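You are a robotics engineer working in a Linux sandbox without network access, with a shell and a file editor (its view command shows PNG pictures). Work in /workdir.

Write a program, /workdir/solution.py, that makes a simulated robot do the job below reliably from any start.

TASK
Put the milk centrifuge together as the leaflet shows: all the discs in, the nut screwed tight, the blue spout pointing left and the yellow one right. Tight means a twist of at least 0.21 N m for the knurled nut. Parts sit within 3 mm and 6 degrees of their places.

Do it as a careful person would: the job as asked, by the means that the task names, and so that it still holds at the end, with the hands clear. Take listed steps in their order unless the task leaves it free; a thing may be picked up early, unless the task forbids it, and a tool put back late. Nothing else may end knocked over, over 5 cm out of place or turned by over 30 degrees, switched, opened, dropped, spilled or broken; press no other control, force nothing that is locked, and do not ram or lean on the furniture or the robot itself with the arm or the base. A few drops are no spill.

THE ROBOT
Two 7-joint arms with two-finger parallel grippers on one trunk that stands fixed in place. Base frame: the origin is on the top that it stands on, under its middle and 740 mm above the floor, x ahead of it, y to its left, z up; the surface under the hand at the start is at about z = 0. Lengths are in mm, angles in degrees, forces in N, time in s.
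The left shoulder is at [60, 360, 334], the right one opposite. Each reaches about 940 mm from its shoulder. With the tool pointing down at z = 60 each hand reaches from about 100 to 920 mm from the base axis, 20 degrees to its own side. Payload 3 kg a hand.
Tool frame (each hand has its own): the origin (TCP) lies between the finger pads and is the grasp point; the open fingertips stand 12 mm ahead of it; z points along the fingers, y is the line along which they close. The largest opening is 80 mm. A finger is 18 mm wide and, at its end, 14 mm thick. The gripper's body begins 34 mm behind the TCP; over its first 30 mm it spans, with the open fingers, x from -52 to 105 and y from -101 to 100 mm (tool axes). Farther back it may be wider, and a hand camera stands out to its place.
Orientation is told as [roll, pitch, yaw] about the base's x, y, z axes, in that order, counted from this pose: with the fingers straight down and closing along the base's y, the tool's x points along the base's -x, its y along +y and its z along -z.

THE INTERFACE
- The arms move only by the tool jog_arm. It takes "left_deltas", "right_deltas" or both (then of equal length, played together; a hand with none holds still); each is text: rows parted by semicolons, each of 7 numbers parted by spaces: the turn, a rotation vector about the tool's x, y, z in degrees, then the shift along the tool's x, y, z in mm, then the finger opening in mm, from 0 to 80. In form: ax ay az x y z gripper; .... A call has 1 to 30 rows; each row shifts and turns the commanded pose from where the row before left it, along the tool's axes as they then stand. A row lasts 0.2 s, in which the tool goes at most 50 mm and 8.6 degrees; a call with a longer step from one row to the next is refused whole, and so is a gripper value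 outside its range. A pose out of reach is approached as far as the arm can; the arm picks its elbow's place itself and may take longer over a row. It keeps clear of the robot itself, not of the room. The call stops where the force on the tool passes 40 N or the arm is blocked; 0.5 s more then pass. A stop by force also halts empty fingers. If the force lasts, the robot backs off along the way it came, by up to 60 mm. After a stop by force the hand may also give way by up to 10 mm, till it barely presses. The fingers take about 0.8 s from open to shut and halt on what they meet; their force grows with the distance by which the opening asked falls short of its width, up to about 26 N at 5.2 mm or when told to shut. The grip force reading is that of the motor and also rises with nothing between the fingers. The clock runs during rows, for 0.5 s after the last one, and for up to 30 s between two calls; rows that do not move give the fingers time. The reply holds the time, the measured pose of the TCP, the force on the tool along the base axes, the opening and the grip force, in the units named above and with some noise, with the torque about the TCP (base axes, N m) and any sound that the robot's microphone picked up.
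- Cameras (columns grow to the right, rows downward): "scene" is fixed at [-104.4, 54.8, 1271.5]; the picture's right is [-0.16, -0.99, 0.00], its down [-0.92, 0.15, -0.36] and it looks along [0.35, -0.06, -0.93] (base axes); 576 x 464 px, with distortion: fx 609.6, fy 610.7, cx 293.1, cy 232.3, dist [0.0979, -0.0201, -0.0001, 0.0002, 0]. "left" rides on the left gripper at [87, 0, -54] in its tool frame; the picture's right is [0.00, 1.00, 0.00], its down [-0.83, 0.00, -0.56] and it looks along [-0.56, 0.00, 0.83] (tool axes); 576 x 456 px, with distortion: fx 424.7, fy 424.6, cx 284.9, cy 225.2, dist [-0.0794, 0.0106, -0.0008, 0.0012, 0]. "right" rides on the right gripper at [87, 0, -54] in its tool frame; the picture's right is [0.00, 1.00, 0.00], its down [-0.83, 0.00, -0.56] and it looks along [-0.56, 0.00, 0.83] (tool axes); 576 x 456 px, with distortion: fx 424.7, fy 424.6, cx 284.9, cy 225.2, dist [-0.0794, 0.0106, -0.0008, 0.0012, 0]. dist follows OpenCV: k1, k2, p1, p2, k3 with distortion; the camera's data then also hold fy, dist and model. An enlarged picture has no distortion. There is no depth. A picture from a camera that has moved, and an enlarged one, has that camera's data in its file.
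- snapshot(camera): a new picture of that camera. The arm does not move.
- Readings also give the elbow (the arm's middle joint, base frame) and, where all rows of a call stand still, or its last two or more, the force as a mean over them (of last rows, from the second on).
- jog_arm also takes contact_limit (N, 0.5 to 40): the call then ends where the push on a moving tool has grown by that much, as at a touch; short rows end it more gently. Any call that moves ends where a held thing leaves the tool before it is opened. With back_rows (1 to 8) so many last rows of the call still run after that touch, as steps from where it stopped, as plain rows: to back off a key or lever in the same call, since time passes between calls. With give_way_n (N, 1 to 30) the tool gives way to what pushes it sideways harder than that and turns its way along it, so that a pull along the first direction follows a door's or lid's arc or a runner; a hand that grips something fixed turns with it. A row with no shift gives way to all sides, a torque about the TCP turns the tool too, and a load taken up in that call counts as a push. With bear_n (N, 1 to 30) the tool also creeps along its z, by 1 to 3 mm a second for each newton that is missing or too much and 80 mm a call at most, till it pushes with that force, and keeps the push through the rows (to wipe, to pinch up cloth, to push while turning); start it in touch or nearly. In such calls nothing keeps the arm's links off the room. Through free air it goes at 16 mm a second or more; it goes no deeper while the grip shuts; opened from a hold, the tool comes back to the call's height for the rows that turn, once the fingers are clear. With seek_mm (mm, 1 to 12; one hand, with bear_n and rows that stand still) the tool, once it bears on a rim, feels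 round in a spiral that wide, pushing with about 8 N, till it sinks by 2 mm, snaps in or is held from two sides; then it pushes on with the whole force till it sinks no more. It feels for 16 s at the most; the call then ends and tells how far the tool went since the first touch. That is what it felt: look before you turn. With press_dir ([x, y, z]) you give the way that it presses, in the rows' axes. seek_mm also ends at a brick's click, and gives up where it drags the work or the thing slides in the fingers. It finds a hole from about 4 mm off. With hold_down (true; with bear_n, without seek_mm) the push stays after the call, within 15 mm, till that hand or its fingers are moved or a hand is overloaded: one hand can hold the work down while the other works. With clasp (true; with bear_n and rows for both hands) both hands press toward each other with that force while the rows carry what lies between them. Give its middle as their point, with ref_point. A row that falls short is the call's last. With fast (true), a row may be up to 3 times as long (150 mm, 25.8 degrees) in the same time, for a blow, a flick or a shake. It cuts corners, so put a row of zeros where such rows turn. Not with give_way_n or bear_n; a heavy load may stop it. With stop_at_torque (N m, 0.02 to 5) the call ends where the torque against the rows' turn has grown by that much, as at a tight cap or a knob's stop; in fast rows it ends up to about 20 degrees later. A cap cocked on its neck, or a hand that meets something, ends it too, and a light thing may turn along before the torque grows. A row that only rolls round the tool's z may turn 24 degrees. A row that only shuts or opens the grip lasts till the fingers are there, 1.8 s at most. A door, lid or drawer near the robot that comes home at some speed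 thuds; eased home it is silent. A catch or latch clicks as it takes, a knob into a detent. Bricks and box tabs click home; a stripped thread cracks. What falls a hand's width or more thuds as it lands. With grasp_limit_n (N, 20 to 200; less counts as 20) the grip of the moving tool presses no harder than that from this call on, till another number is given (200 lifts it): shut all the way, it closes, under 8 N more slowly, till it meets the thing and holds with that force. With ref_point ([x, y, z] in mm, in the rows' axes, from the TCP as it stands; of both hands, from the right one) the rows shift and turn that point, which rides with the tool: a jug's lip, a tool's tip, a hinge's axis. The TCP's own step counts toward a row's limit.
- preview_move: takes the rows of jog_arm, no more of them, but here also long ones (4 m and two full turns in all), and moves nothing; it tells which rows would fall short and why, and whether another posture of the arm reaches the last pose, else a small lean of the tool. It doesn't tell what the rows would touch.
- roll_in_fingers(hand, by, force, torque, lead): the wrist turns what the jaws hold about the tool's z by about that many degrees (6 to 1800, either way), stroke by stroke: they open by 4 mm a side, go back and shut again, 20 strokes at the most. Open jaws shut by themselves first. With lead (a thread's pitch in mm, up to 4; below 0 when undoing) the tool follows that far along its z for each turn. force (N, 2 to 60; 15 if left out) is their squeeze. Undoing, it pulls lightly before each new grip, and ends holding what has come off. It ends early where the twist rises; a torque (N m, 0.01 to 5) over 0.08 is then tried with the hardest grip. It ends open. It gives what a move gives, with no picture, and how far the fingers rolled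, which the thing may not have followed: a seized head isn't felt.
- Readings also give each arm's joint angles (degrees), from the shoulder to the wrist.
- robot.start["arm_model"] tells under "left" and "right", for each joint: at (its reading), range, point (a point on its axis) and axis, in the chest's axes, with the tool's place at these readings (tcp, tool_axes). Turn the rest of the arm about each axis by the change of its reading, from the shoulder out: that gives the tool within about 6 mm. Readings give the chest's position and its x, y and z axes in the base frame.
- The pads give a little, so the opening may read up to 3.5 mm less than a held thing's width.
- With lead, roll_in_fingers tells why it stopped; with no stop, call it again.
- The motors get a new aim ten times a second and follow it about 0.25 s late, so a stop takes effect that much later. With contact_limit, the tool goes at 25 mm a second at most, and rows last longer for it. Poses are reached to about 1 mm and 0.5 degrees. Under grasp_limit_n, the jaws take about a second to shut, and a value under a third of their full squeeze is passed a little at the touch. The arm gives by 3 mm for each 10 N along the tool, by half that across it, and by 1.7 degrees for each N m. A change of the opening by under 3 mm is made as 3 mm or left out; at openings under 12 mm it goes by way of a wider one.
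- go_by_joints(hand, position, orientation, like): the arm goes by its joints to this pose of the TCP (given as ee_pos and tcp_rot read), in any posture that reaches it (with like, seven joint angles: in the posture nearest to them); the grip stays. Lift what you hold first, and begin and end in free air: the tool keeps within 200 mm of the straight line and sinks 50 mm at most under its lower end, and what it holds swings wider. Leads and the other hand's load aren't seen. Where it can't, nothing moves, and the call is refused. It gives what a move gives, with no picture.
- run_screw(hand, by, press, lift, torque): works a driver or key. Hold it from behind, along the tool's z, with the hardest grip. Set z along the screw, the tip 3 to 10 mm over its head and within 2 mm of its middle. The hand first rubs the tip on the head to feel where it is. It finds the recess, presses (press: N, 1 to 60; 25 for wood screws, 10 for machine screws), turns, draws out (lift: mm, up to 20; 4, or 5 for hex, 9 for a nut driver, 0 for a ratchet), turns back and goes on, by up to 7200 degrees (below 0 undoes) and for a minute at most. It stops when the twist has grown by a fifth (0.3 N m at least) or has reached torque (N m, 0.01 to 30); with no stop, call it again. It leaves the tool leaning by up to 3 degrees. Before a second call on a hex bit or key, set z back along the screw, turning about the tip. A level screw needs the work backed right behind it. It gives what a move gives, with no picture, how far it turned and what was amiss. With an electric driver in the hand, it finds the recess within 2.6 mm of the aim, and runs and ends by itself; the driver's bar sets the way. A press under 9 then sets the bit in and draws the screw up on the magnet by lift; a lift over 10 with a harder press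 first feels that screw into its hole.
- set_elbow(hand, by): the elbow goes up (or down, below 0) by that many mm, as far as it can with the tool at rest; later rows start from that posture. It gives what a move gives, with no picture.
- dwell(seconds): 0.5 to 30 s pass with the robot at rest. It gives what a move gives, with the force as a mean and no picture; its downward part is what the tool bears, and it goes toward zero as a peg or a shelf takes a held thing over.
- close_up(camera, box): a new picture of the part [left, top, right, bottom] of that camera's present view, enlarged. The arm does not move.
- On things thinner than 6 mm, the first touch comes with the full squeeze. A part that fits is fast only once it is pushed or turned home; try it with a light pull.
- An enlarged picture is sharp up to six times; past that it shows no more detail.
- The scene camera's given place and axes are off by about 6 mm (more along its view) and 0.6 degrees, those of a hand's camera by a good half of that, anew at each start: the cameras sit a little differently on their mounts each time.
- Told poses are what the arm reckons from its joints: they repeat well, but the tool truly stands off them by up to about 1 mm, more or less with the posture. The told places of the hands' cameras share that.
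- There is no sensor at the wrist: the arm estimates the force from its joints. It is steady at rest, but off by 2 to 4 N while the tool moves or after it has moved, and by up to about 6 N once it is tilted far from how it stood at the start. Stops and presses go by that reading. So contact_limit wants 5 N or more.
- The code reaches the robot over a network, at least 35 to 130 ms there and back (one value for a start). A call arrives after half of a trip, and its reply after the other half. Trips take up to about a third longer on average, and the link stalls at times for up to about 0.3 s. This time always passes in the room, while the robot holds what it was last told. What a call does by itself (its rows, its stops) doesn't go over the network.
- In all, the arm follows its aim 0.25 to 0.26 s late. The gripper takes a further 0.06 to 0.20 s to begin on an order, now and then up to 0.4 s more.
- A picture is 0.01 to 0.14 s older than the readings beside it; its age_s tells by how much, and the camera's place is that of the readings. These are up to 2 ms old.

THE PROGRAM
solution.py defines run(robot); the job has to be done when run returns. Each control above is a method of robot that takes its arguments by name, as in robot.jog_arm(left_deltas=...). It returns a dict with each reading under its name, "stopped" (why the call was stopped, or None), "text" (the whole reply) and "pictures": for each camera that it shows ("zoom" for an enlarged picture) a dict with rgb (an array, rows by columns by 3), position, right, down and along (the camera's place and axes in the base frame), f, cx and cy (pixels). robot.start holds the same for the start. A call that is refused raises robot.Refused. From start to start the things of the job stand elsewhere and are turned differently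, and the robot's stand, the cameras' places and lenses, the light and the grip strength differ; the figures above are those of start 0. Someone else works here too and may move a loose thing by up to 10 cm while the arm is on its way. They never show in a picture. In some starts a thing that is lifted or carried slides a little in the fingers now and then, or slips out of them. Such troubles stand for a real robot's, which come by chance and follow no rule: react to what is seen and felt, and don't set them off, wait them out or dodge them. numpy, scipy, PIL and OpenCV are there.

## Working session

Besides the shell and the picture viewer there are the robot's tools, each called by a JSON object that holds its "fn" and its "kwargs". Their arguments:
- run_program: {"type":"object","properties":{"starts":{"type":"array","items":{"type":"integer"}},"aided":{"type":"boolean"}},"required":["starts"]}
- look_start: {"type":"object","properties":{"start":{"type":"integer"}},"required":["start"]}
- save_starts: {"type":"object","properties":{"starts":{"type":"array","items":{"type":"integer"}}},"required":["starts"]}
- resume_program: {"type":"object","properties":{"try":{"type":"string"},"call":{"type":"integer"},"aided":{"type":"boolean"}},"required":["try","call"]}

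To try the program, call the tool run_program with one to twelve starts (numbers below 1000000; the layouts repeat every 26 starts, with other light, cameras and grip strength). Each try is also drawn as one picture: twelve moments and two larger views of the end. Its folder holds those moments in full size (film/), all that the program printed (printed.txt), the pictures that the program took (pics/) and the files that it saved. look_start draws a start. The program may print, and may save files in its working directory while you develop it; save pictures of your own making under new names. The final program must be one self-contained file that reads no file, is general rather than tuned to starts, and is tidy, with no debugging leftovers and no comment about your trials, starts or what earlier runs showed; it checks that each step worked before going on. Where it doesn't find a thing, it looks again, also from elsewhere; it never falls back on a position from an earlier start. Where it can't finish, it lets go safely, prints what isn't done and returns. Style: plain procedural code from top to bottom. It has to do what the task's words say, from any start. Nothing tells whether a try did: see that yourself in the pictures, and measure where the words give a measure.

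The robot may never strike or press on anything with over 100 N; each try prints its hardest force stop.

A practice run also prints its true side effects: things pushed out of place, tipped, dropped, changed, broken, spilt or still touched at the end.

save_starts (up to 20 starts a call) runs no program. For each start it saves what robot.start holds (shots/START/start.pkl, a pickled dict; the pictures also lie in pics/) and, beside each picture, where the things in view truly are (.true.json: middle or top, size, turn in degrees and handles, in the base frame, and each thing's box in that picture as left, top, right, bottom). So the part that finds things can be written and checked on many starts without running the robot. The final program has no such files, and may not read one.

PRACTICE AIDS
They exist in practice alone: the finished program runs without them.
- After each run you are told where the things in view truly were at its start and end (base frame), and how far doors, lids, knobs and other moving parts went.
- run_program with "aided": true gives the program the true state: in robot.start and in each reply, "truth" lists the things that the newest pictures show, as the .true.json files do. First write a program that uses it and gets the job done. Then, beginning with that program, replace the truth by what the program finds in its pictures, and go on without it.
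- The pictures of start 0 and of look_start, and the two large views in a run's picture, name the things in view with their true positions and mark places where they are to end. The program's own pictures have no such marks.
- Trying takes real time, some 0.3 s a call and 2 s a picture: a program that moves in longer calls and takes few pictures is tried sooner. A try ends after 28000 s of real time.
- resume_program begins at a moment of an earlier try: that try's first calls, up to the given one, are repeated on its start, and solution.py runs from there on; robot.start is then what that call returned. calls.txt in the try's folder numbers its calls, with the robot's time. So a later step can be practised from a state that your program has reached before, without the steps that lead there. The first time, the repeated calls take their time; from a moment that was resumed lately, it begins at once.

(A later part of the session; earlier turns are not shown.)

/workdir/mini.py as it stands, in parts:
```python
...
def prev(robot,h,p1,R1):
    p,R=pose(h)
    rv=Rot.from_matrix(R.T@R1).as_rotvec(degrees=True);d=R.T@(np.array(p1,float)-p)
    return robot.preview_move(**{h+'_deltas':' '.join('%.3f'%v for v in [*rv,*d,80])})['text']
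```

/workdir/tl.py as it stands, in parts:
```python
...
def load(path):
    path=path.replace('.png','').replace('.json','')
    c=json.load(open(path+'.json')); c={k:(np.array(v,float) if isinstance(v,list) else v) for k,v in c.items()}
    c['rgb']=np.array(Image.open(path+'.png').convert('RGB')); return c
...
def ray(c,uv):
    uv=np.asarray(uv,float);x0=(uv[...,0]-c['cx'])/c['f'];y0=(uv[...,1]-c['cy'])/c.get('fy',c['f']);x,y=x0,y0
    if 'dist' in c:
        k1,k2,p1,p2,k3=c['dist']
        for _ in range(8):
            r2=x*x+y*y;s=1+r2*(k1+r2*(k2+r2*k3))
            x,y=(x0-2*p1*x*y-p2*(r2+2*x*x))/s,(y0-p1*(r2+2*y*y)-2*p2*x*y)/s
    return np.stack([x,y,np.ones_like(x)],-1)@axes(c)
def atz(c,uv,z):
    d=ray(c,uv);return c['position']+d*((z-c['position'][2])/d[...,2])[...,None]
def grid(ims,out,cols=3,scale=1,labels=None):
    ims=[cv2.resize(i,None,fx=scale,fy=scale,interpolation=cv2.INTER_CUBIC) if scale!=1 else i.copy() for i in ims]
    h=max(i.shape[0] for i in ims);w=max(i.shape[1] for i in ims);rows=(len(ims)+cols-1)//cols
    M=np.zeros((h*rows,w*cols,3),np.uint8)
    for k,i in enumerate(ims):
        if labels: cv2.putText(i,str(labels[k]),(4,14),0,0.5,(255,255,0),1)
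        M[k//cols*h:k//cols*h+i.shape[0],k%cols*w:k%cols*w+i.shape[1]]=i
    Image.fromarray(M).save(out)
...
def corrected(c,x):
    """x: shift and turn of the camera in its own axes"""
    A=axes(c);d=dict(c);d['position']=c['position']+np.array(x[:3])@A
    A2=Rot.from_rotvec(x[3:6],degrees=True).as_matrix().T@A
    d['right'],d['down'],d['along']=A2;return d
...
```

```bash
cd /workdir; grep -E '^(left|right) \(' runs/007_start0/printed.txt; python3 - <<'EOF'
import pickle
o=pickle.load(open('runs/007_start0/prev.pkl','rb'))
for k,v in o.items():
    if k[1] in ((219,391),(202,490)) and k[2]%60==0: print(k,v[34:])
EOF
```

```text
left (215, 288)   alt    -    -    -    -    -    -    -    -    -  alt  alt
left (194, 282)     -    -    -    -    -    -    -    -    -    -    -    -
left (219, 391)   alt  alt    -    -    -  alt    -    -    -    -    -    -
left (144, 215)     -    -    -    -    -    -    -    -    -  alt  alt  alt
left (202, 490)   alt  alt  alt  alt    -    -  alt    -    -  alt    -    -
left (249, 401)   alt  alt  alt    -    -  alt    -    -  alt    -    -  alt
left (211, 189)   alt  alt  alt  alt  alt  alt  alt  alt  alt  alt  alt  alt
left (290, 416)   alt  alt   ok   ok   ok   ok   ok   ok   ok   ok   ok   ok
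right (215, 288)    ok    -    -    -    -    -    -    -    -    -   ok   ok
right (194, 282)     -    -    -    -    -    -    -    -    -    -    -   ok
right (219, 391)   alt  alt    -    -    -    -    -    -    -    -    -    -
right (144, 215)     -    -    -    -    -    -    -    -    -   ok   ok   ok
right (202, 490)     -    -    -    -    -    -    -    -    -    -    -    -
right (249, 401)    ok  alt  alt    -    -    -    -    -   ok    -    -   ok
right (211, 189)    ok  alt  alt  alt   ok   ok   ok   ok   ok   ok   ok   ok
right (290, 416)     -    -    -    -    -    -    -    -    -    -    -    -
('left', (219, 391), -180) (row 1: the arm would meet the robot's body; short by 188.0 mm and 71.0 degrees; another posture of the arm reaches the last pose)
('left', (219, 391), -120) (row 1: the arm would meet the robot's body; short by 189.0 mm and 47.0 degrees; no clear posture reaches the last pose from here; it does with the tool turned by [8.0, 13.0, 0.0] degrees about the base axes)
('left', (219, 391), -60) (row 1: the arm would meet the robot's body; short by 188.0 mm and 23.0 degrees; no clear posture reaches the last pose from here)
('left', (219, 391), 0) (row 1: the arm would meet the robot's body; short by 190.0 mm and 0.0 degrees; no clear posture reaches the last pose from here; it does with the tool turned by [0.0, 30.0, 0.0] degrees about the base axes)
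('left', (219, 391), 60) (row 1: the arm would meet the robot's body; short by 179.0 mm and 22.0 degrees; no clear posture reaches the last pose from here; it does with the tool turned by [-13.0, 7.0, 0.0] degrees about the base axes)
('left', (219, 391), 120) (row 1: the arm would meet the robot's body; short by 179.0 mm and 45.0 degrees; no clear posture reaches the last pose from here)
('left', (202, 490), -180) (row 1: joint 2, 4 at its end (1 is at the shoulder); short by 166.0 mm and 58.0 degrees; another posture of the arm reaches the last pose)
('left', (202, 490), -120) (row 1: joint 2, 4 at its end (1 is at the shoulder); short by 167.0 mm and 39.0 degrees; another posture of the arm reaches the last pose)
('left', (202, 490), -60) (row 1: joint 4 at its end (1 is at the shoulder); short by 170.0 mm and 20.0 degrees; no clear posture reaches the last pose from here; it does with the tool turned by [-7.0, 13.0, 0.0] degrees about the base axes)
('left', (202, 490), 0) (row 1: joint 2, 4 at its end (1 is at the shoulder); short by 168.0 mm and 0.0 degrees; another posture of the arm reaches the last pose)
('left', (202, 490), 60) (row 1: joint 2, 4 at its end (1 is at the shoulder); short by 168.0 mm and 19.0 degrees; no clear posture reaches the last pose from here; it does with the tool turned by [-13.0, 7.0, 0.0] degrees about the base axes)
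('left', (202, 490), 120) (row 1: joint 2, 4 at its end (1 is at the shoulder); short by 168.0 mm and 39.0 degrees; no clear posture reaches the last pose from here; it does with the tool turned by [-13.0, -8.0, 0.0] degrees about the base axes)
('right', (219, 391), -180)  (row 1: the arm would meet the other arm; short by 15.0 mm and 3.0 degrees; another posture of the arm reaches the last pose)
('right', (219, 391), -120)  (row 1: the arm would meet the robot's body; short by 241.0 mm and 33.0 degrees; no clear posture reaches the last pose from here)
('right', (219, 391), -60)  (row 1: the arm would meet the other arm; short by 144.0 mm and 10.0 degrees; no clear posture reaches the last pose from here)
('right', (219, 391), 0)  (row 1: the arm would meet the robot's body; short by 119.0 mm and 0.0 degrees; no clear posture reaches the last pose from here)
('right', (219, 391), 60)  (row 1: the arm would meet the robot's body; short by 101.0 mm and 6.0 degrees; no clear posture reaches the last pose from here)
('right', (219, 391), 120)  (row 1: the arm would meet the robot's body; short by 87.0 mm and 12.0 degrees; no clear posture reaches the last pose from here)
('right', (202, 490), -180)  (row 1: the arm would meet the other arm; short by 199.0 mm and 36.0 degrees; no clear posture reaches the last pose from here)
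('right', (202, 490), -120)  (row 1: the arm would meet the other arm; short by 328.0 mm and 40.0 degrees; no clear posture reaches the last pose from here)
('right', (202, 490), -60)  (row 1: the arm would meet the other arm; short by 250.0 mm and 15.0 degrees; no clear posture reaches the last pose from here)
('right', (202, 490), 0)  (row 1: the arm would meet the other arm; short by 219.0 mm and 0.0 degrees; no clear posture reaches the last pose from here)
('right', (202, 490), 60)  (row 1: the arm would meet the other arm; short by 196.0 mm and 12.0 degrees; no clear posture reaches the last pose from here)
('right', (202, 490), 120)  (row 1: the arm would meet the other arm; short by 196.0 mm and 24.0 degrees; no clear posture reaches the last pose from here)
```

```bash
cd /workdir; python3 - <<'EOF'
from tl import *
import pickle
S6=pickle.load(open('runs/006_start0/shots.pkl','rb'))
c4=pickle.load(open('shots/4/start.pkl','rb'))['pictures']['scene']
c0=pickle.load(open('shots/0/start.pkl','rb'))['pictures']
grid([S6['scene']['rgb'],c4['rgb'],c0['left']['rgb'],c0['right']['rgb']],'v/a.png',2,1.5)
EOF
```

```text
(no output)
```

View /workdir/v/a.png

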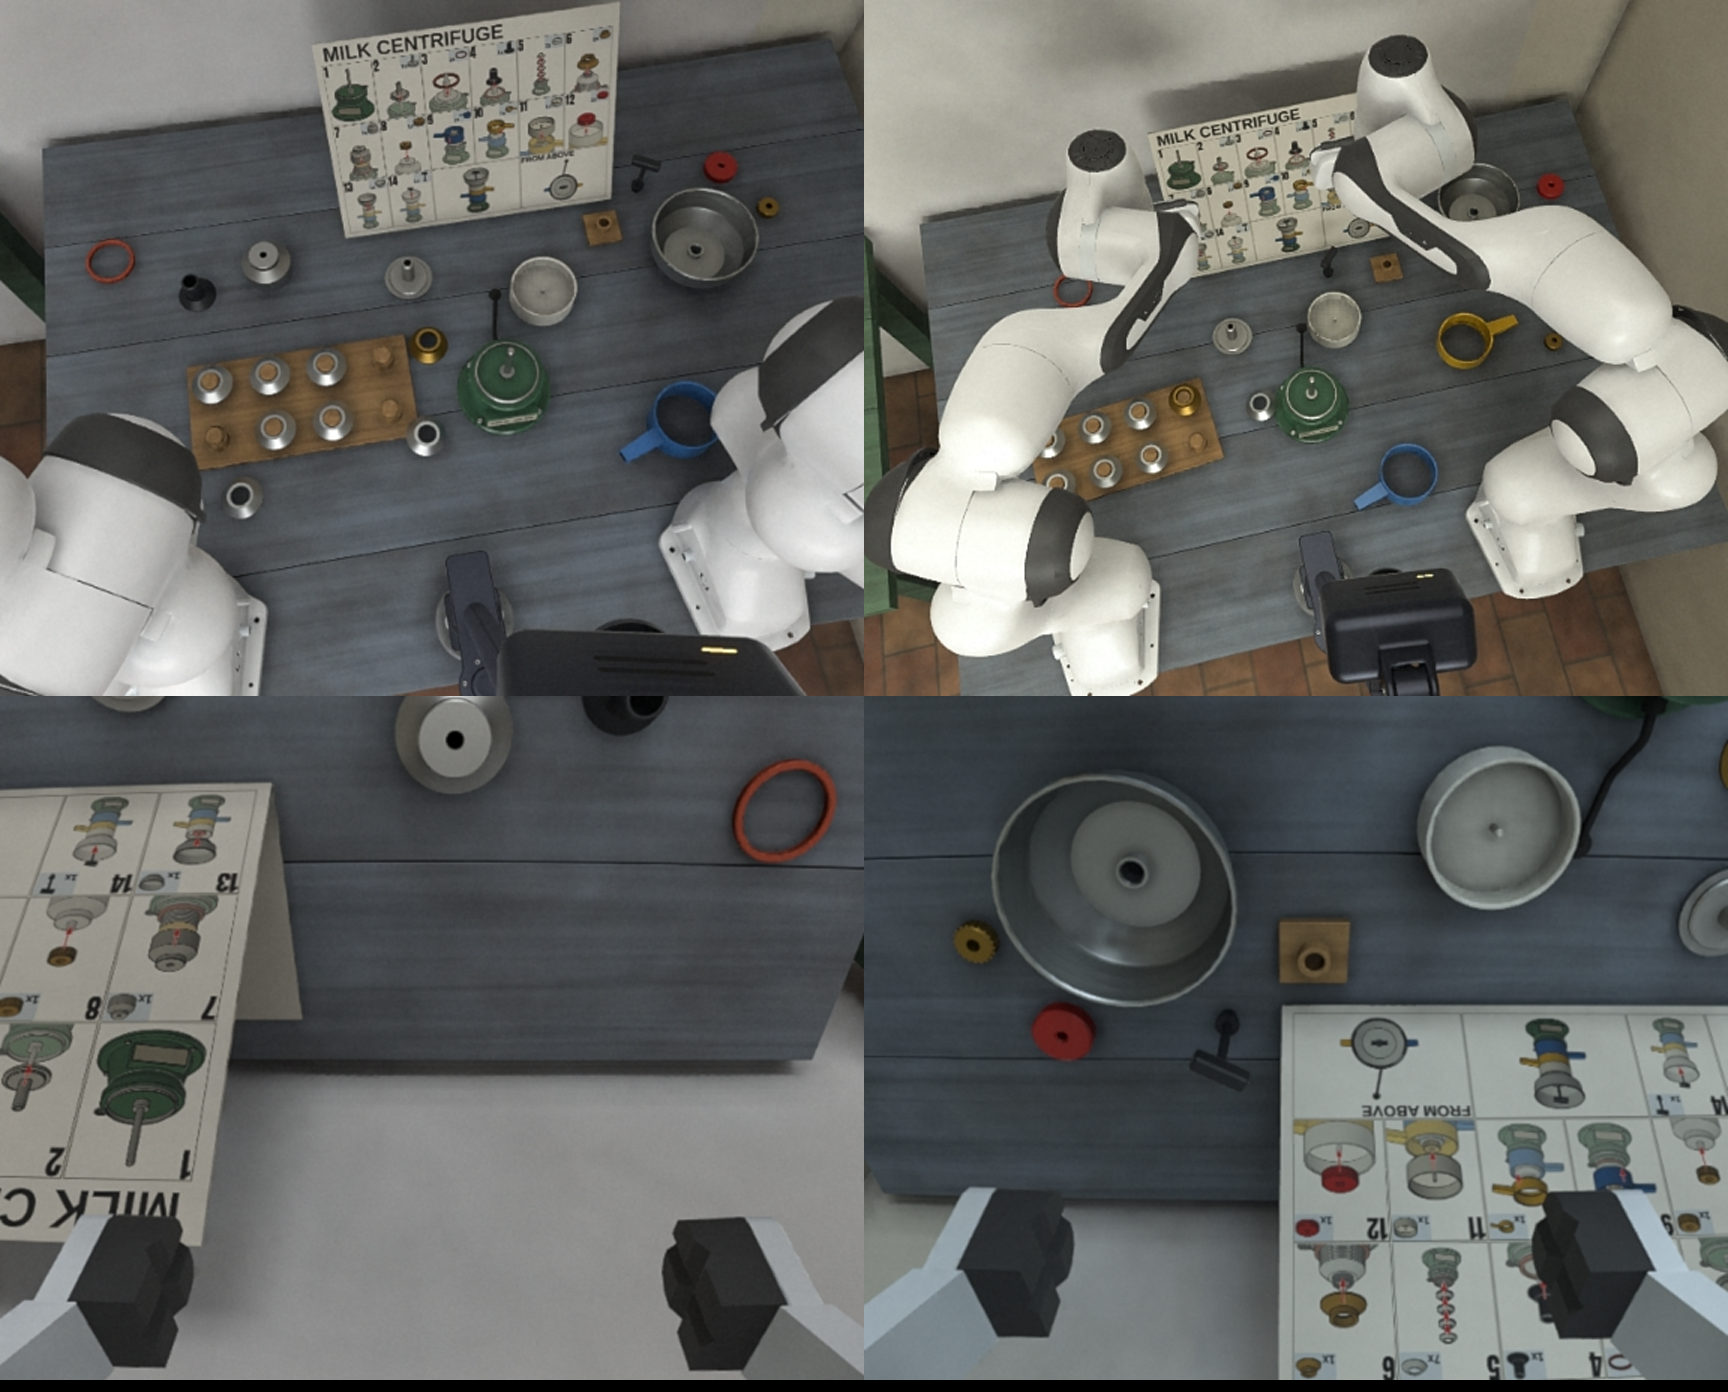

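```bash
cd /workdir; python3 - <<'EOF'
from tl import *
import pickle
np.set_printoptions(precision=0,suppress=True)
S6=pickle.load(open('runs/006_start0/shots.pkl','rb'));s=S6['scene']
c4=pickle.load(open('shots/4/start.pkl','rb'))['pictures']['scene']
c0=pickle.load(open('shots/0/start.pkl','rb'))['pictures'];CAL=pickle.load(open('cal0.pkl','rb'))
L=corrected(c0['left'],CAL['left']);R=corrected(c0['right'],CAL['right'])
def tri(cs,uvs):
    A=np.zeros((3,3));b=np.zeros(3)
    for c,uv in zip(cs,uvs):
        d=ray(c,uv);d/=np.linalg.norm(d);M=np.eye(3)-np.outer(d,d);A+=M;b+=M@c['position']
    return np.linalg.solve(A,b)
f=lambda u,v,i=0,j=0:((u-864*i)/1.5-.17,(v-696*j)/1.5-.17)
print('leaf BL',atz(L,f(272,783,0,1),0),atz(s,f(345,237),0),'back',atz(L,f(302,1019,0,1),0),'BR',atz(R,f(1282,1006,1,1),0),atz(s,f(612,198),0))
print('top L',tri([L,s],[f(201,1245,0,1),f(312,44)]))
print('table',atz(s,f(43,148),0),atz(s,f(830,35),0),atz(L,f(812,1059,0,1),0))
print('4: table',atz(c4,f(1572,100,1),0),atz(c4,f(922,224,1),0),'wall floor',atz(c4,f(1632,570,1),-740),atz(c4,f(1668,690,1),-740),atz(c4,f(900,330,1),-740))
print('block',atz(R,f(1280,921,1,1),8),atz(R,f(1349,983,1,1),8),tri([R,s],[f(1313,961,1,1),f(604,222)]))
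print('board',[atz(s,f(*u),10) for u in [(187,366),(404,336),(417,431),(197,470)]])
for k in range(20):
    c=pickle.load(open(f'shots/{k}/start.pkl','rb'))['pictures']['scene']
EOF
```

```text
leaf BL [594.  94.   0.] [584.  96.   0.] back [787.  95.  -0.] BR [ 596. -325.   -0.] [ 585. -329.    0.]
top L [733.  97. 267.]
table [812. 548.   0.] [ 826. -749.    0.] [827. 548.   0.]
4: table [ 824. -718.    0.] [828. 586.   0.] wall floor [ -55. -791. -740.] [-328. -775. -740.] [ 974.  916. -740.]
block [ 518. -326.    8.] [ 570. -272.    8.] [ 537. -301.   25.]
board [array([404., 347.,  10.]), array([401.,  29.,  10.]), array([254.,  31.,  10.]), array([247., 342.,  10.])]
```

```bash
mkdir -p /workdir/src; cd /workdir/src; cat > a_head.py <<'EOF'
"""Puts the milk centrifuge together.

The hand cameras are calibrated on the bolted-down machine, the table is surveyed, and then each
part in turn is measured from close by, picked up, measured again in the fingers, lowered onto
the machine by touch and checked where it sits. Lengths are in mm, angles in degrees.
"""
from types import SimpleNamespace as Record

import cv2
import numpy as np
from scipy.optimize import least_squares
from scipy.spatial.transform import Rotation

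HANDS = ('left', 'right')
OTHER = {'left': 'right', 'right': 'left'}
X, Y, Z = np.eye(3)

# What the program knows at the moment; run() fills it.
now = Record()


# ---------------------------------------------------------------- geometry

def turn(axis, degrees):
    """Rotation matrices about a base axis (0, 1 or 2)."""
    a = np.radians(np.asarray(degrees, float))
    i, j = (axis + 1) % 3, (axis + 2) % 3
    R = np.zeros(a.shape + (3, 3))
    R[..., axis, axis] = 1
    R[..., i, i] = R[..., j, j] = np.cos(a)
    R[..., j, i] = np.sin(a)
    R[..., i, j] = -np.sin(a)
    return R


def spin(vector):
    return Rotation.from_rotvec(vector, degrees=True).as_matrix()


def spin_of(R):
    return Rotation.from_matrix(R).as_rotvec(degrees=True)


def pose(place, R=np.eye(3)):
    T = np.eye(4)
    T[:3, :3], T[:3, 3] = R, place
    return T


def apply(T, points):
    return np.asarray(points, float) @ T[:3, :3].T + T[:3, 3]


def raised(T, height):
    return pose(T[:3, 3] + height * Z, T[:3, :3])


def heading(degrees):
    return turn(2, degrees)[..., 0]


def yaw_of(T):
    return np.degrees(np.arctan2(T[1, 0], T[0, 0]))


def tilt_of(T):
    return np.degrees(np.arccos(min(T[2, 2], 1.0)))


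def wrap(degrees, period=360):
    return (degrees + period / 2) % period - period / 2


def length(v):
    return np.linalg.norm(v, axis=-1)


def unit(v):
    return v / (length(v)[..., None] + 1e-12)


def apart(A, B):
    """The level distance between two poses."""
    return length(A[:2, 3] - B[:2, 3])

EOF
cat > c_arm.py <<'EOF'

# ---------------------------------------------------------------- the arms

DOWN = np.diag([-1.0, 1.0, -1.0])
MIRROR = {'right': np.eye(3), 'left': np.diag([1.0, -1.0, 1.0])}
SHOULDER = np.array([60.0, -360.0, 334.0])
UPPER_ARM, FOREARM, WRIST = np.array([[82.5, 0, 316], [-82.5, 0, 384], [-88, 0, 207]])
PARKED = np.array([-5.0, -62, 0, 112, 0, 130, -90])
FINGER_AHEAD = 12.0

# Balls (link, x, y, z, radius) that cover an arm; link 6 is the tool.
BALLS = np.array(
    [(1, 0, y, 0, 58) for y in (-70, 0, 70)]
    + [(0, 0, y, -70, 56) for y in (-35, 35)]
    + [(2, x, 0, z, 62) for x, z in ((0, 90), (0, 170), (30, 240))]
    + [(3, 0, y, 0, 60) for y in (-55, 55)]
    + [(4, 0, 0, z, 58) for z in (-290, -220)]
    + [(4, 0, y, z, 40) for y in (-80, 80) for z in (-140, -70)]
    + [(4, 0, y, 0, 52) for y in (-75, 0, 75)]
    + [(6, 0, 0, z, 47) for z in (-245, -200, -160, -125)]
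    + [(6, 0, y, -120, 26) for y in (-72, 72)]
    + [(6, 0, y, z, r) for y in (-80, -48, -16, 16, 48, 80) for z, r in ((-55, 24), (-85, 24))]
    + [(6, -38, 0, -66, 25), (6, 88, 0, -56, 21), (6, 52, 0, -78, 14)], float)
NEAR_BALLS, FAR_BALLS = slice(0, 8), slice(12, None)
HAND_BALLS = slice(19, None)
# Posts (x, y, radius, top) of the robot's own: the two feet and the mast.
ROBOT_POSTS = np.array([(x, y, r, top) for y in (-360, 360)
                        for x, r, top in ((60, 58, 250), (58, 72, 40), (-20, 90, 130))]
                       + [(-45, 0, 45, 1300), (0, 0, 60, 110)], float)


def pointing(yaw, pitch=0.0):
    """The tool's axes with the fingers down; a pitch swings them toward the camera's side."""
    return turn(2, yaw) @ turn(1, pitch) @ DOWN


def links(hand, q):
    """The origins and axes of the seven links for joint angles q (..., 7)."""
    q = np.asarray(q, float)
    R = [turn(2, q[..., 0])]
    for k in range(1, 7):
        R.append(R[-1] @ turn(1 if k % 2 else 2, q[..., k]))
    shoulder = np.broadcast_to(SHOULDER, q.shape[:-1] + (3,))
    elbow = shoulder + R[2] @ UPPER_ARM
    wrist = elbow + R[3] @ FOREARM
    origins = [shoulder, shoulder, shoulder, elbow, wrist, wrist, wrist + R[5] @ WRIST]
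    M = MIRROR[hand]
    return np.stack(origins, -2) @ M, M @ np.stack(R, -3) @ M


def tool_at(hand, q):
    origins, axes = links(hand, q)
    return pose(origins[6], axes[6])


def postures(hand, T, last=np.arange(-204.0, 116, 4)):
    """All joint angles that put the tool at T, for the given angles of the last joint."""
    M = MIRROR[hand]
    R6 = M @ T[:3, :3] @ M @ turn(2, -last)
    reach = M @ T[:3, 3] - R6 @ WRIST - SHOULDER
    a, b = length(UPPER_ARM), length(FOREARM)
    bend = np.arctan2(UPPER_ARM[0], UPPER_ARM[2]) - np.arctan2(FOREARM[0], FOREARM[2])
    found = []
    with np.errstate(invalid='ignore'):
        q4 = np.degrees(np.arccos((length(reach) ** 2 - a * a - b * b) / (2 * a * b)) + bend)
        d4, d6 = turn(1, -q4) @ UPPER_ARM + FOREARM, np.einsum('nji,nj->ni', R6, reach)
        twist = np.arcsin(-d6[:, 1] / d4[:, 0])
    for q5 in (twist, np.copysign(np.pi, twist) - twist):
        q6 = np.arctan2(d4[:, 0] * np.cos(q5), d4[:, 2]) - np.arctan2(d6[:, 0], d6[:, 2])
        q5, q6 = np.degrees(q5), wrap(np.degrees(q6) - 80) + 80
        R3 = R6 @ turn(1, -q6) @ turn(2, -q5) @ turn(1, -q4)
        for s in (1, -1):
            shoulder = [np.arctan2(s * R3[:, 1, 2], s * R3[:, 0, 2]),
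                        s * np.arccos(np.clip(R3[:, 2, 2], -1, 1)),
                        np.arctan2(s * R3[:, 2, 1], -s * R3[:, 2, 0])]
            found.append(np.column_stack([*np.degrees(shoulder), q4, q5, q6, last]))
    q = np.vstack(found)
    return q[slack(q) > 0.5]


def slack(q):
    """How far the joints are from their ends."""
    return np.minimum(q - now.limits[:, 0], now.limits[:, 1] - q).min(-1)


def arm_balls(hand, q, extra=np.zeros((0, 4))):
    """The middles and radii of the balls round an arm and round what rides on its tool."""
    table = np.vstack([BALLS, np.column_stack([np.full(len(extra), 6), extra])])
    origins, axes = links(hand, q)
    link = table[:, 0].astype(int)
    middles = origins[..., link, :] + np.einsum('...kij,kj->...ki', axes[..., link, :, :], table[:, 1:4])
    return middles, table[:, 4]


def finger_balls(opening):
    return np.array([(0, s * (opening / 2 + y), z, r) for s in (-1, 1)
                     for y, z, r in ((7, 2, 11), (13, -14, 11), (18, -27, 12))])


def post_gaps(middles, radii, posts):
    """The least gap between any ball and any upright post (x, y, radius, top)."""
    side = np.hypot(middles[..., 0, None] - posts[:, 0], middles[..., 1, None] - posts[:, 1]) - posts[:, 2]
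    above = middles[..., 2, None] - posts[:, 3]
    gap = np.hypot(np.maximum(side, 0), np.maximum(above, 0)) + np.minimum(np.maximum(side, above), 0)
    return (gap.min(-1) - radii).min(-1)


def ball_gaps(middles, radii, others, other_radii):
    gap = length(middles[..., :, None, :] - others[..., None, :, :]) - other_radii
    return (gap.min(-1) - radii).min(-1)


def robot_gap(hand, middles, radii):
    """The least gap between an arm and the rest of the robot."""
    far, far_radii = middles[..., FAR_BALLS, :], radii[FAR_BALLS]
    others = arm_balls(OTHER[hand], joints(OTHER[hand]), finger_balls(80))
    return np.minimum.reduce([
        ball_gaps(far, far_radii, middles[..., NEAR_BALLS, :], radii[NEAR_BALLS]),
        ball_gaps(middles[..., 5:, :], radii[5:], *others),
        post_gaps(middles[..., 6:, :], radii[6:], ROBOT_POSTS)])


def room_gap(middles, radii, posts):
    """The least gap between balls and the walls, the leaflet and the given posts."""
    gap = post_gaps(middles, radii, posts)
    for planes in now.solids:
        outside = (middles @ planes[:, :3].T - planes[:, 3]).max(-1)
        gap = np.minimum(gap, (outside - radii).min(-1))
    return gap


def gaps(hand, q, extra, posts):
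    """For each posture: its gaps to the robot, to the room and to the table top."""
    middles, radii = arm_balls(hand, q, extra)
    middles = middles.astype(np.float32)
    moving, moving_radii = middles[..., 6:, :], radii[6:]
    return np.stack([robot_gap(hand, middles, radii), room_gap(moving, moving_radii, posts),
                     (moving[..., 2] - moving_radii).min(-1)], -1)


def way(hand, goal, extra, posts):
    """Postures that lead from the present one to the goal in straight joint moves, or None.

    The way keeps a wide berth, and stays above all loose things, except near its two ends.
    """
    ends = np.array([joints(hand), goal])
    end_gaps, end_tools = gaps(hand, ends, extra, posts), links(hand, ends)[0][:, 6]

    def clear(a, b):
        q = np.linspace(a, b, int(np.abs(b - a).max() / 2.5) + 2)
        tools = links(hand, q)[0][:, 6]
        ramps = end_gaps - 3 + length(tools[:, None] - end_tools)[..., None] * (0.1, 0.1, 0.25)
        need = np.minimum(ramps.min(1), (18, 30, 105))
        return all(np.all(gaps(hand, q[k::3], extra, posts) >= need[k::3]) for k in range(min(3, len(q))))

    def shortened(route):
        short = [route[0]]
        while len(route) > 1:
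            far = next(k for k in range(len(route) - 1, 0, -1) if k == 1 or clear(route[0], route[k]))
            short.append(route[far])
            route = route[far:]
        return short[1:]

    def above(q, height):
        options = postures(hand, raised(tool_at(hand, q), height), q[6] + np.arange(-12.0, 13, 3))
        return options[length(options - q).argmin()] if len(options) else q

    if clear(*ends):
        return [goal]
    for height in (60, 130, 220, 320):
        top = end_tools[:, 2].min() + height
        route = [ends[0], *(above(q, max(top - p[2], 20)) for q, p in zip(ends, end_tools)), goal]
        if all(clear(a, b) for a, b in zip(route, route[1:])):
            return shortened(route)

    # Two trees of postures grow from the ends until they see each other.
    trees, parents = [[ends[0]], [goal]], [[None], [None]]
    low = np.maximum(ends.min(0) - (40, 40, 40, 60, 60, 50, 30), now.limits[:, 0] + 4)
    high = np.minimum(ends.max(0) + (40, 40, 40, 15, 60, 50, 30), now.limits[:, 1] - 4)
    for step in range(1500):
        side = step % 2
        aim = now.dice.uniform(low, high)
        near = length(np.array(trees[side]) - aim).argmin()
        start = trees[side][near]
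        new = start + (aim - start) * min(1, now.dice.uniform(15, 70) / length(aim - start))
        if not clear(start, new):
            continue
        trees[side].append(new)
        parents[side].append(near)
        match = length(np.array(trees[1 - side]) - new).argmin()
        if clear(new, trees[1 - side][match]):
            halves = [[], []]
            for s, k in ((side, len(trees[side]) - 1), (1 - side, match)):
                while k is not None:
                    halves[s].append(trees[s][k])
                    k = parents[s][k]
            return shortened(halves[0][::-1] + halves[1])
    return None


def pieces(hand, a, b):
    """Splits a joint move until the tool's path is nearly straight in each piece."""
    path = links(hand, np.linspace(a, b, 15))[0][:, 6]
    line = np.linspace(path[0], path[-1], 15)
    if length(path - line).max() < 130 and path[:, 2].min() > line[:, 2].min() - 30:
        return [b]
    return pieces(hand, a, (a + b) / 2) + pieces(hand, (a + b) / 2, b)

EOF
cat > ../t_survey.py <<'EOF'
import pickle
def joints(hand): return np.array(now.reading[hand+'_joint angles'],float)
def call(name,**kw):
    r=getattr(now.robot,name)(**kw); now.reading.update(r); return r
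def goq(hand,q,posts):
    route=way(hand,q,finger_balls(80),posts)
    assert route is not None
    for b in route:
        for c in pieces(hand,joints(hand),b):
            T=tool_at(hand,c)
            try:
                r=call('go_by_joints',hand=hand,position=T[:3,3].tolist(),orientation=Rotation.from_matrix(T[:3,:3]@DOWN).as_euler('xyz',degrees=True).tolist(),like=c.tolist())
                if r['stopped']: print(r['stopped'])
            except now.robot.Refused as e:
                print('refused',hand,c.round(),e);return
def best(hand,T,posts):
    Q=postures(hand,T)
    if not len(Q): return None
    g=gaps(hand,Q,finger_balls(80),posts)
    s=np.minimum(slack(Q),20)+0.5*np.minimum(g[:,:2].min(1),40)-0.08*np.abs(Q[:,[0,2,4]]).sum(1)-1000*(g.min(1)<5)
    return Q[s.argmax()] if s.max()>-500 else None
def run(robot):
    now.robot=robot;now.reading=dict(robot.start);now.limits=np.array(robot.start['arm_model']['right']['range']);now.dice=np.random.default_rng(0)
    now.solids=[np.array([[-1,0,0,-860.]])]
    posts=np.array([[0,0,1,1.]])
    call('jog_arm',left_deltas='0 0 0 0 0 -40 80;'*2+'0 0 0 0 0 -30 80',right_deltas='0 0 0 0 0 -40 80;'*2+'0 0 0 0 0 -30 80')
    for h in HANDS: goq(h,PARKED,posts)
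    D={'truth':[]}
    def snap(cam,name):
        r=robot.snapshot(camera=cam);p=r['pictures'][cam];p['joints']={h:joints(h) for h in HANDS};p['reading']={k:v for k,v in now.reading.items() if k.endswith(('ee_pos','tcp_rot'))};D[name]=p;D['truth']+=r.get('truth',[]) if isinstance(r.get('truth'),list) else [r.get('truth')];return p
    c=snap('scene','scene')
    hsv=cv2.cvtColor(c['rgb'],cv2.COLOR_RGB2HSV)
    m=((hsv[...,0]>45)&(hsv[...,0]<88)&(hsv[...,1]>60)).astype(np.uint8)
    m=cv2.morphologyEx(m,cv2.MORPH_CLOSE,np.ones((5,5)))
    n,l,st,ce=cv2.connectedComponentsWithStats(m);bb=(0,)
    for k in range(1,n):
        d=np.array([(ce[k][0]-c['cx'])/c['f'],(ce[k][1]-c['cy'])/c['f'],1])@np.array([c['right'],c['down'],c['along']]);p=c['position']+d*(45-c['position'][2])/d[2]
        if abs(p[1])<350 and p[0]<450 and st[k,4]>bb[0]: bb=(st[k,4],p[0],p[1])
    mx,my=bb[1:];print('machine',mx,my)
    now.solids+=[np.array([[0,1,0,my-680]]),np.array([[-1,0,0,-560],[0,0,1,290.]])]
    posts=np.array([[mx,my,80,170.]])
    for h in HANDS:
        s=1 if h=='left' else -1
        i=0
        for x,y in [(290,150),(290,430),(560,430),(560,150)]:
            R=pointing(0,34.2)
            q=best(h,pose(np.array([x,my+s*y,520])-R@[87,0,-54],R),posts)
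            if q is None: print('no posture',h,x,y);continue
            goq(h,q,posts);snap(h,f'survey_{h}_{i}');i+=1
        i=0
        y0=-s*45
        for z,yaw,pitch in [(330,0,20),(235,0,0),(235,-100,0),(235,100,0)]:
            q=best(h,pose([mx,my,z],pointing(y0+yaw,pitch)),posts)
            if q is None: print('no posture',h,z,yaw);continue
            goq(h,q,posts);snap(h,f'cal_{h}_{i}');i+=1
        goq(h,PARKED,posts)
    D['start']={k:v for k,v in robot.start.items() if k!='pictures'}
    D['start_pictures']={k:{a:b for a,b in v.items() if a!='rgb'} for k,v in robot.start['pictures'].items()}
    pickle.dump(D,open('survey.pkl','wb'))
EOF
cd ..; cat src/a_head.py src/c_arm.py t_survey.py > solution.py; python3 -c "
from solution import *
now.limits=np.array([[-164, 164], [-99, 99], [-164, 164], [6, 174], [-164, 164], [-33, 179], [-209, 119]], float)
print(links('right',PARKED)[0].round())
print(postures('right',tool_at('right',PARKED))[:2])
"
```

```text
[[  60. -360.  334.]
 [  60. -360.  334.]
 [  60. -360.  334.]
 [-179. -339.  555.]
 [  61. -360.  865.]
 [  61. -360.  865.]
 [ 149. -368.  658.]]
[[-130.41448914  -73.57810564    6.66541883  107.04604846   11.45244221
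   145.89341937 -204.        ]
 [-126.75589102  -73.2048796     6.98706598  107.27527688   11.7865493
   145.24136474 -200.        ]]
```

{"fn": "run_program", "kwargs": {"starts": [0,5,7], "aided": true}}

```text
start 0: the program ran to its end; ended at 53 s after 41 calls; force stops 0; side effects: none; picture: runs/008_start0/film.png
truly, at the start (base frame, mm): bowl base middle [509.0, 10.0, 28.0], turned 114.0 degrees; rubber ring middle [609.0, 452.0, 4.0], turned 42.0 degrees; feed cone middle [534.0, 328.0, 24.0], turned -1.0 degrees; cone disc middle [215.0, 288.0, 7.0], turned 165.0 degrees; cone disc middle [299.0, 231.0, 25.0], turned -90.0 degrees; cone disc middle [299.0, 149.0, 25.0], turned -90.0 degrees; cone disc middle [259.0, 22.0, 11.0], turned 141.0 degrees; cone disc middle [381.0, 313.0, 25.0], turned -90.0 degrees; cone disc middle [381.0, 231.0, 25.0], turned -90.0 degrees; cone disc middle [381.0, 149.0, 25.0], turned -90.0 degrees; brass top disc middle [397.0, -3.0, 11.0], turned -42.0 degrees; bowl hood middle [558.0, 218.0, 26.0], turned -132.0 degrees; skim milk spout middle [207.0, -313.0, 26.0], turned -69.0 degrees; cream spout middle [205.0, -540.0, 19.0], turned -143.0 degrees; float chamber middle [445.0, -184.0, 21.0], turned -143.0 degrees; red float middle [616.0, -504.0, 8.0], turned 138.0 degrees
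truly, at the end (base frame, mm): bowl base middle [509.0, 10.0, 28.0], turned 114.0 degrees; rubber ring middle [609.0, 452.0, 4.0], turned 42.0 degrees; feed cone middle [534.0, 328.0, 24.0], turned -1.0 degrees; cone disc middle [215.0, 288.0, 7.0], turned 165.0 degrees; cone disc middle [299.0, 231.0, 25.0], turned -90.0 degrees; cone disc middle [299.0, 149.0, 25.0], turned -90.0 degrees; cone disc middle [259.0, 22.0, 11.0], turned 141.0 degrees; cone disc middle [381.0, 313.0, 25.0], turned -90.0 degrees; cone disc middle [381.0, 231.0, 25.0], turned -90.0 degrees; cone disc middle [381.0, 149.0, 25.0], turned -90.0 degrees; brass top disc middle [397.0, -3.0, 11.0], turned -42.0 degrees; bowl hood middle [558.0, 218.0, 26.0], turned -132.0 degrees; skim milk spout middle [207.0, -313.0, 26.0], turned -69.0 degrees; cream spout middle [205.0, -540.0, 19.0], turned -143.0 degrees; float chamber middle [445.0, -184.0, 21.0], turned -143.0 degrees; milk bowl middle [476.0, -425.0, 36.0], turned -85.0 degrees
refused left [ -5. -62.   0. 112.   0. 130. -90.] it found no way there; nothing moved
refused right [ -5. -62.   0. 112.   0. 130. -90.] it found no way there; nothing moved
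machine 290.41440591824266 -96.73773985904639
refused right [ -5. -62.   0. 112.   0. 130. -90.] it found no way there; nothing moved

start 5: the program ran to its end; ended at 61 s after 44 calls; force stops 0; side effects: none; picture: runs/008_start5/film.png
truly, at the start (base frame, mm): bowl base middle [462.0, 275.0, 28.0], turned 99.0 degrees; rubber ring middle [447.0, 658.0, 4.0], turned -20.0 degrees; feed cone middle [585.0, 485.0, 24.0], turned -61.0 degrees; cone disc middle [236.0, 545.0, 25.0], turned -86.0 degrees; cone disc middle [242.0, 463.0, 25.0], turned -86.0 degrees; cone disc middle [248.0, 381.0, 25.0], turned -86.0 degrees; cone disc middle [294.0, 185.0, 12.0], turned 109.0 degrees; cone disc middle [318.0, 550.0, 25.0], turned -86.0 degrees; cone disc middle [324.0, 469.0, 25.0], turned -86.0 degrees; cone disc middle [378.0, 365.0, 13.0], turned -171.0 degrees; brass top disc middle [408.0, 172.0, 11.0], turned 153.0 degrees; bowl hood middle [470.0, 485.0, 26.0], turned -124.0 degrees; skim milk spout middle [218.0, -92.0, 26.0], turned -102.0 degrees; cream spout middle [265.0, -319.0, 19.0], turned -73.0 degrees; float chamber middle [416.0, -95.0, 21.0], turned -64.0 degrees; red float middle [302.0, -451.0, 8.0], turned -8.0 degrees
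truly, at the end (base frame, mm): bowl base middle [462.0, 275.0, 28.0], turned 99.0 degrees; rubber ring middle [447.0, 658.0, 4.0], turned -20.0 degrees; feed cone middle [585.0, 485.0, 24.0], turned -61.0 degrees; cone disc middle [236.0, 545.0, 25.0], turned -86.0 degrees; cone disc middle [242.0, 463.0, 25.0], turned -86.0 degrees; cone disc middle [248.0, 381.0, 25.0], turned -86.0 degrees; cone disc middle [294.0, 185.0, 12.0], turned 109.0 degrees; cone disc middle [318.0, 550.0, 25.0], turned -86.0 degrees; cone disc middle [324.0, 469.0, 25.0], turned -86.0 degrees; cone disc middle [378.0, 365.0, 13.0], turned -171.0 degrees; brass top disc middle [408.0, 172.0, 11.0], turned 153.0 degrees; bowl hood middle [470.0, 485.0, 26.0], turned -124.0 degrees; skim milk spout middle [218.0, -92.0, 26.0], turned -102.0 degrees; cream spout middle [265.0, -319.0, 19.0], turned -73.0 degrees; float chamber middle [416.0, -95.0, 21.0], turned -64.0 degrees; red float middle [302.0, -451.0, 8.0], turned -8.0 degrees
refused left [ -5. -62.   0. 112.   0. 130. -90.] it found no way there; nothing moved
refused right [ -5. -62.   0. 112.   0. 130. -90.] it found no way there; nothing moved
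machine 311.31117976658595 95.46434725963573
refused left [ -5. -62.   0. 112.   0. 130. -90.] it found no way there; nothing moved
no posture right 330 0

start 7: the program ran to its end; ended at 57 s after 42 calls; force stops 0; side effects: none; picture: runs/008_start7/film.png
truly, at the start (base frame, mm): bowl base middle [474.0, -68.0, 28.0], turned 87.0 degrees; rubber ring middle [415.0, 290.0, 4.0], turned 178.0 degrees; feed cone middle [522.0, -264.0, 24.0], turned -167.0 degrees; cone disc middle [287.0, 312.0, 7.0], turned -165.0 degrees; cone disc middle [203.0, 131.0, 25.0], turned -87.0 degrees; cone disc middle [208.0, 49.0, 25.0], turned -87.0 degrees; cone disc middle [213.0, -32.0, 25.0], turned -87.0 degrees; cone disc middle [473.0, 271.0, 11.0], turned -113.0 degrees; cone disc middle [285.0, 136.0, 25.0], turned -87.0 degrees; cone disc middle [290.0, 54.0, 25.0], turned -87.0 degrees; brass top disc middle [295.0, -28.0, 29.0], turned -87.0 degrees; bowl hood middle [514.0, 146.0, 26.0], turned -35.0 degrees; skim milk spout middle [266.0, -386.0, 26.0], turned 79.0 degrees; float chamber middle [416.0, -365.0, 21.0], turned -91.0 degrees; red float middle [435.0, -735.0, 8.0], turned -135.0 degrees; milk bowl middle [521.0, -528.0, 36.0], turned -85.0 degrees
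truly, at the end (base frame, mm): bowl base middle [474.0, -68.0, 28.0], turned 87.0 degrees; rubber ring middle [415.0, 290.0, 4.0], turned 178.0 degrees; feed cone middle [522.0, -264.0, 24.0], turned -167.0 degrees; cone disc middle [287.0, 312.0, 7.0], turned -165.0 degrees; cone disc middle [203.0, 131.0, 25.0], turned -87.0 degrees; cone disc middle [208.0, 49.0, 25.0], turned -87.0 degrees; cone disc middle [213.0, -32.0, 25.0], turned -87.0 degrees; cone disc middle [473.0, 271.0, 11.0], turned -113.0 degrees; cone disc middle [285.0, 136.0, 25.0], turned -87.0 degrees; cone disc middle [290.0, 54.0, 25.0], turned -87.0 degrees; brass top disc middle [295.0, -28.0, 29.0], turned -87.0 degrees; bowl hood middle [514.0, 146.0, 26.0], turned -35.0 degrees; skim milk spout middle [266.0, -386.0, 26.0], turned 79.0 degrees; cream spout middle [129.0, -583.0, 19.0], turned -5.0 degrees; float chamber middle [416.0, -365.0, 21.0], turned -91.0 degrees; red float middle [435.0, -735.0, 8.0], turned -135.0 degrees
refused left [ -5. -62.   0. 112.   0. 130. -90.] it found no way there; nothing moved
refused right [ -5. -62.   0. 112.   0. 130. -90.] it found no way there; nothing moved
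machine 304.1035149185212 -194.7255003905647
no posture left 560 150
refused left [ -5. -62.   0. 112.   0. 130. -90.] it found no way there; nothing moved
refused right [ -5. -62.   0. 112.   0. 130. -90.] it found no way there; nothing moved
```

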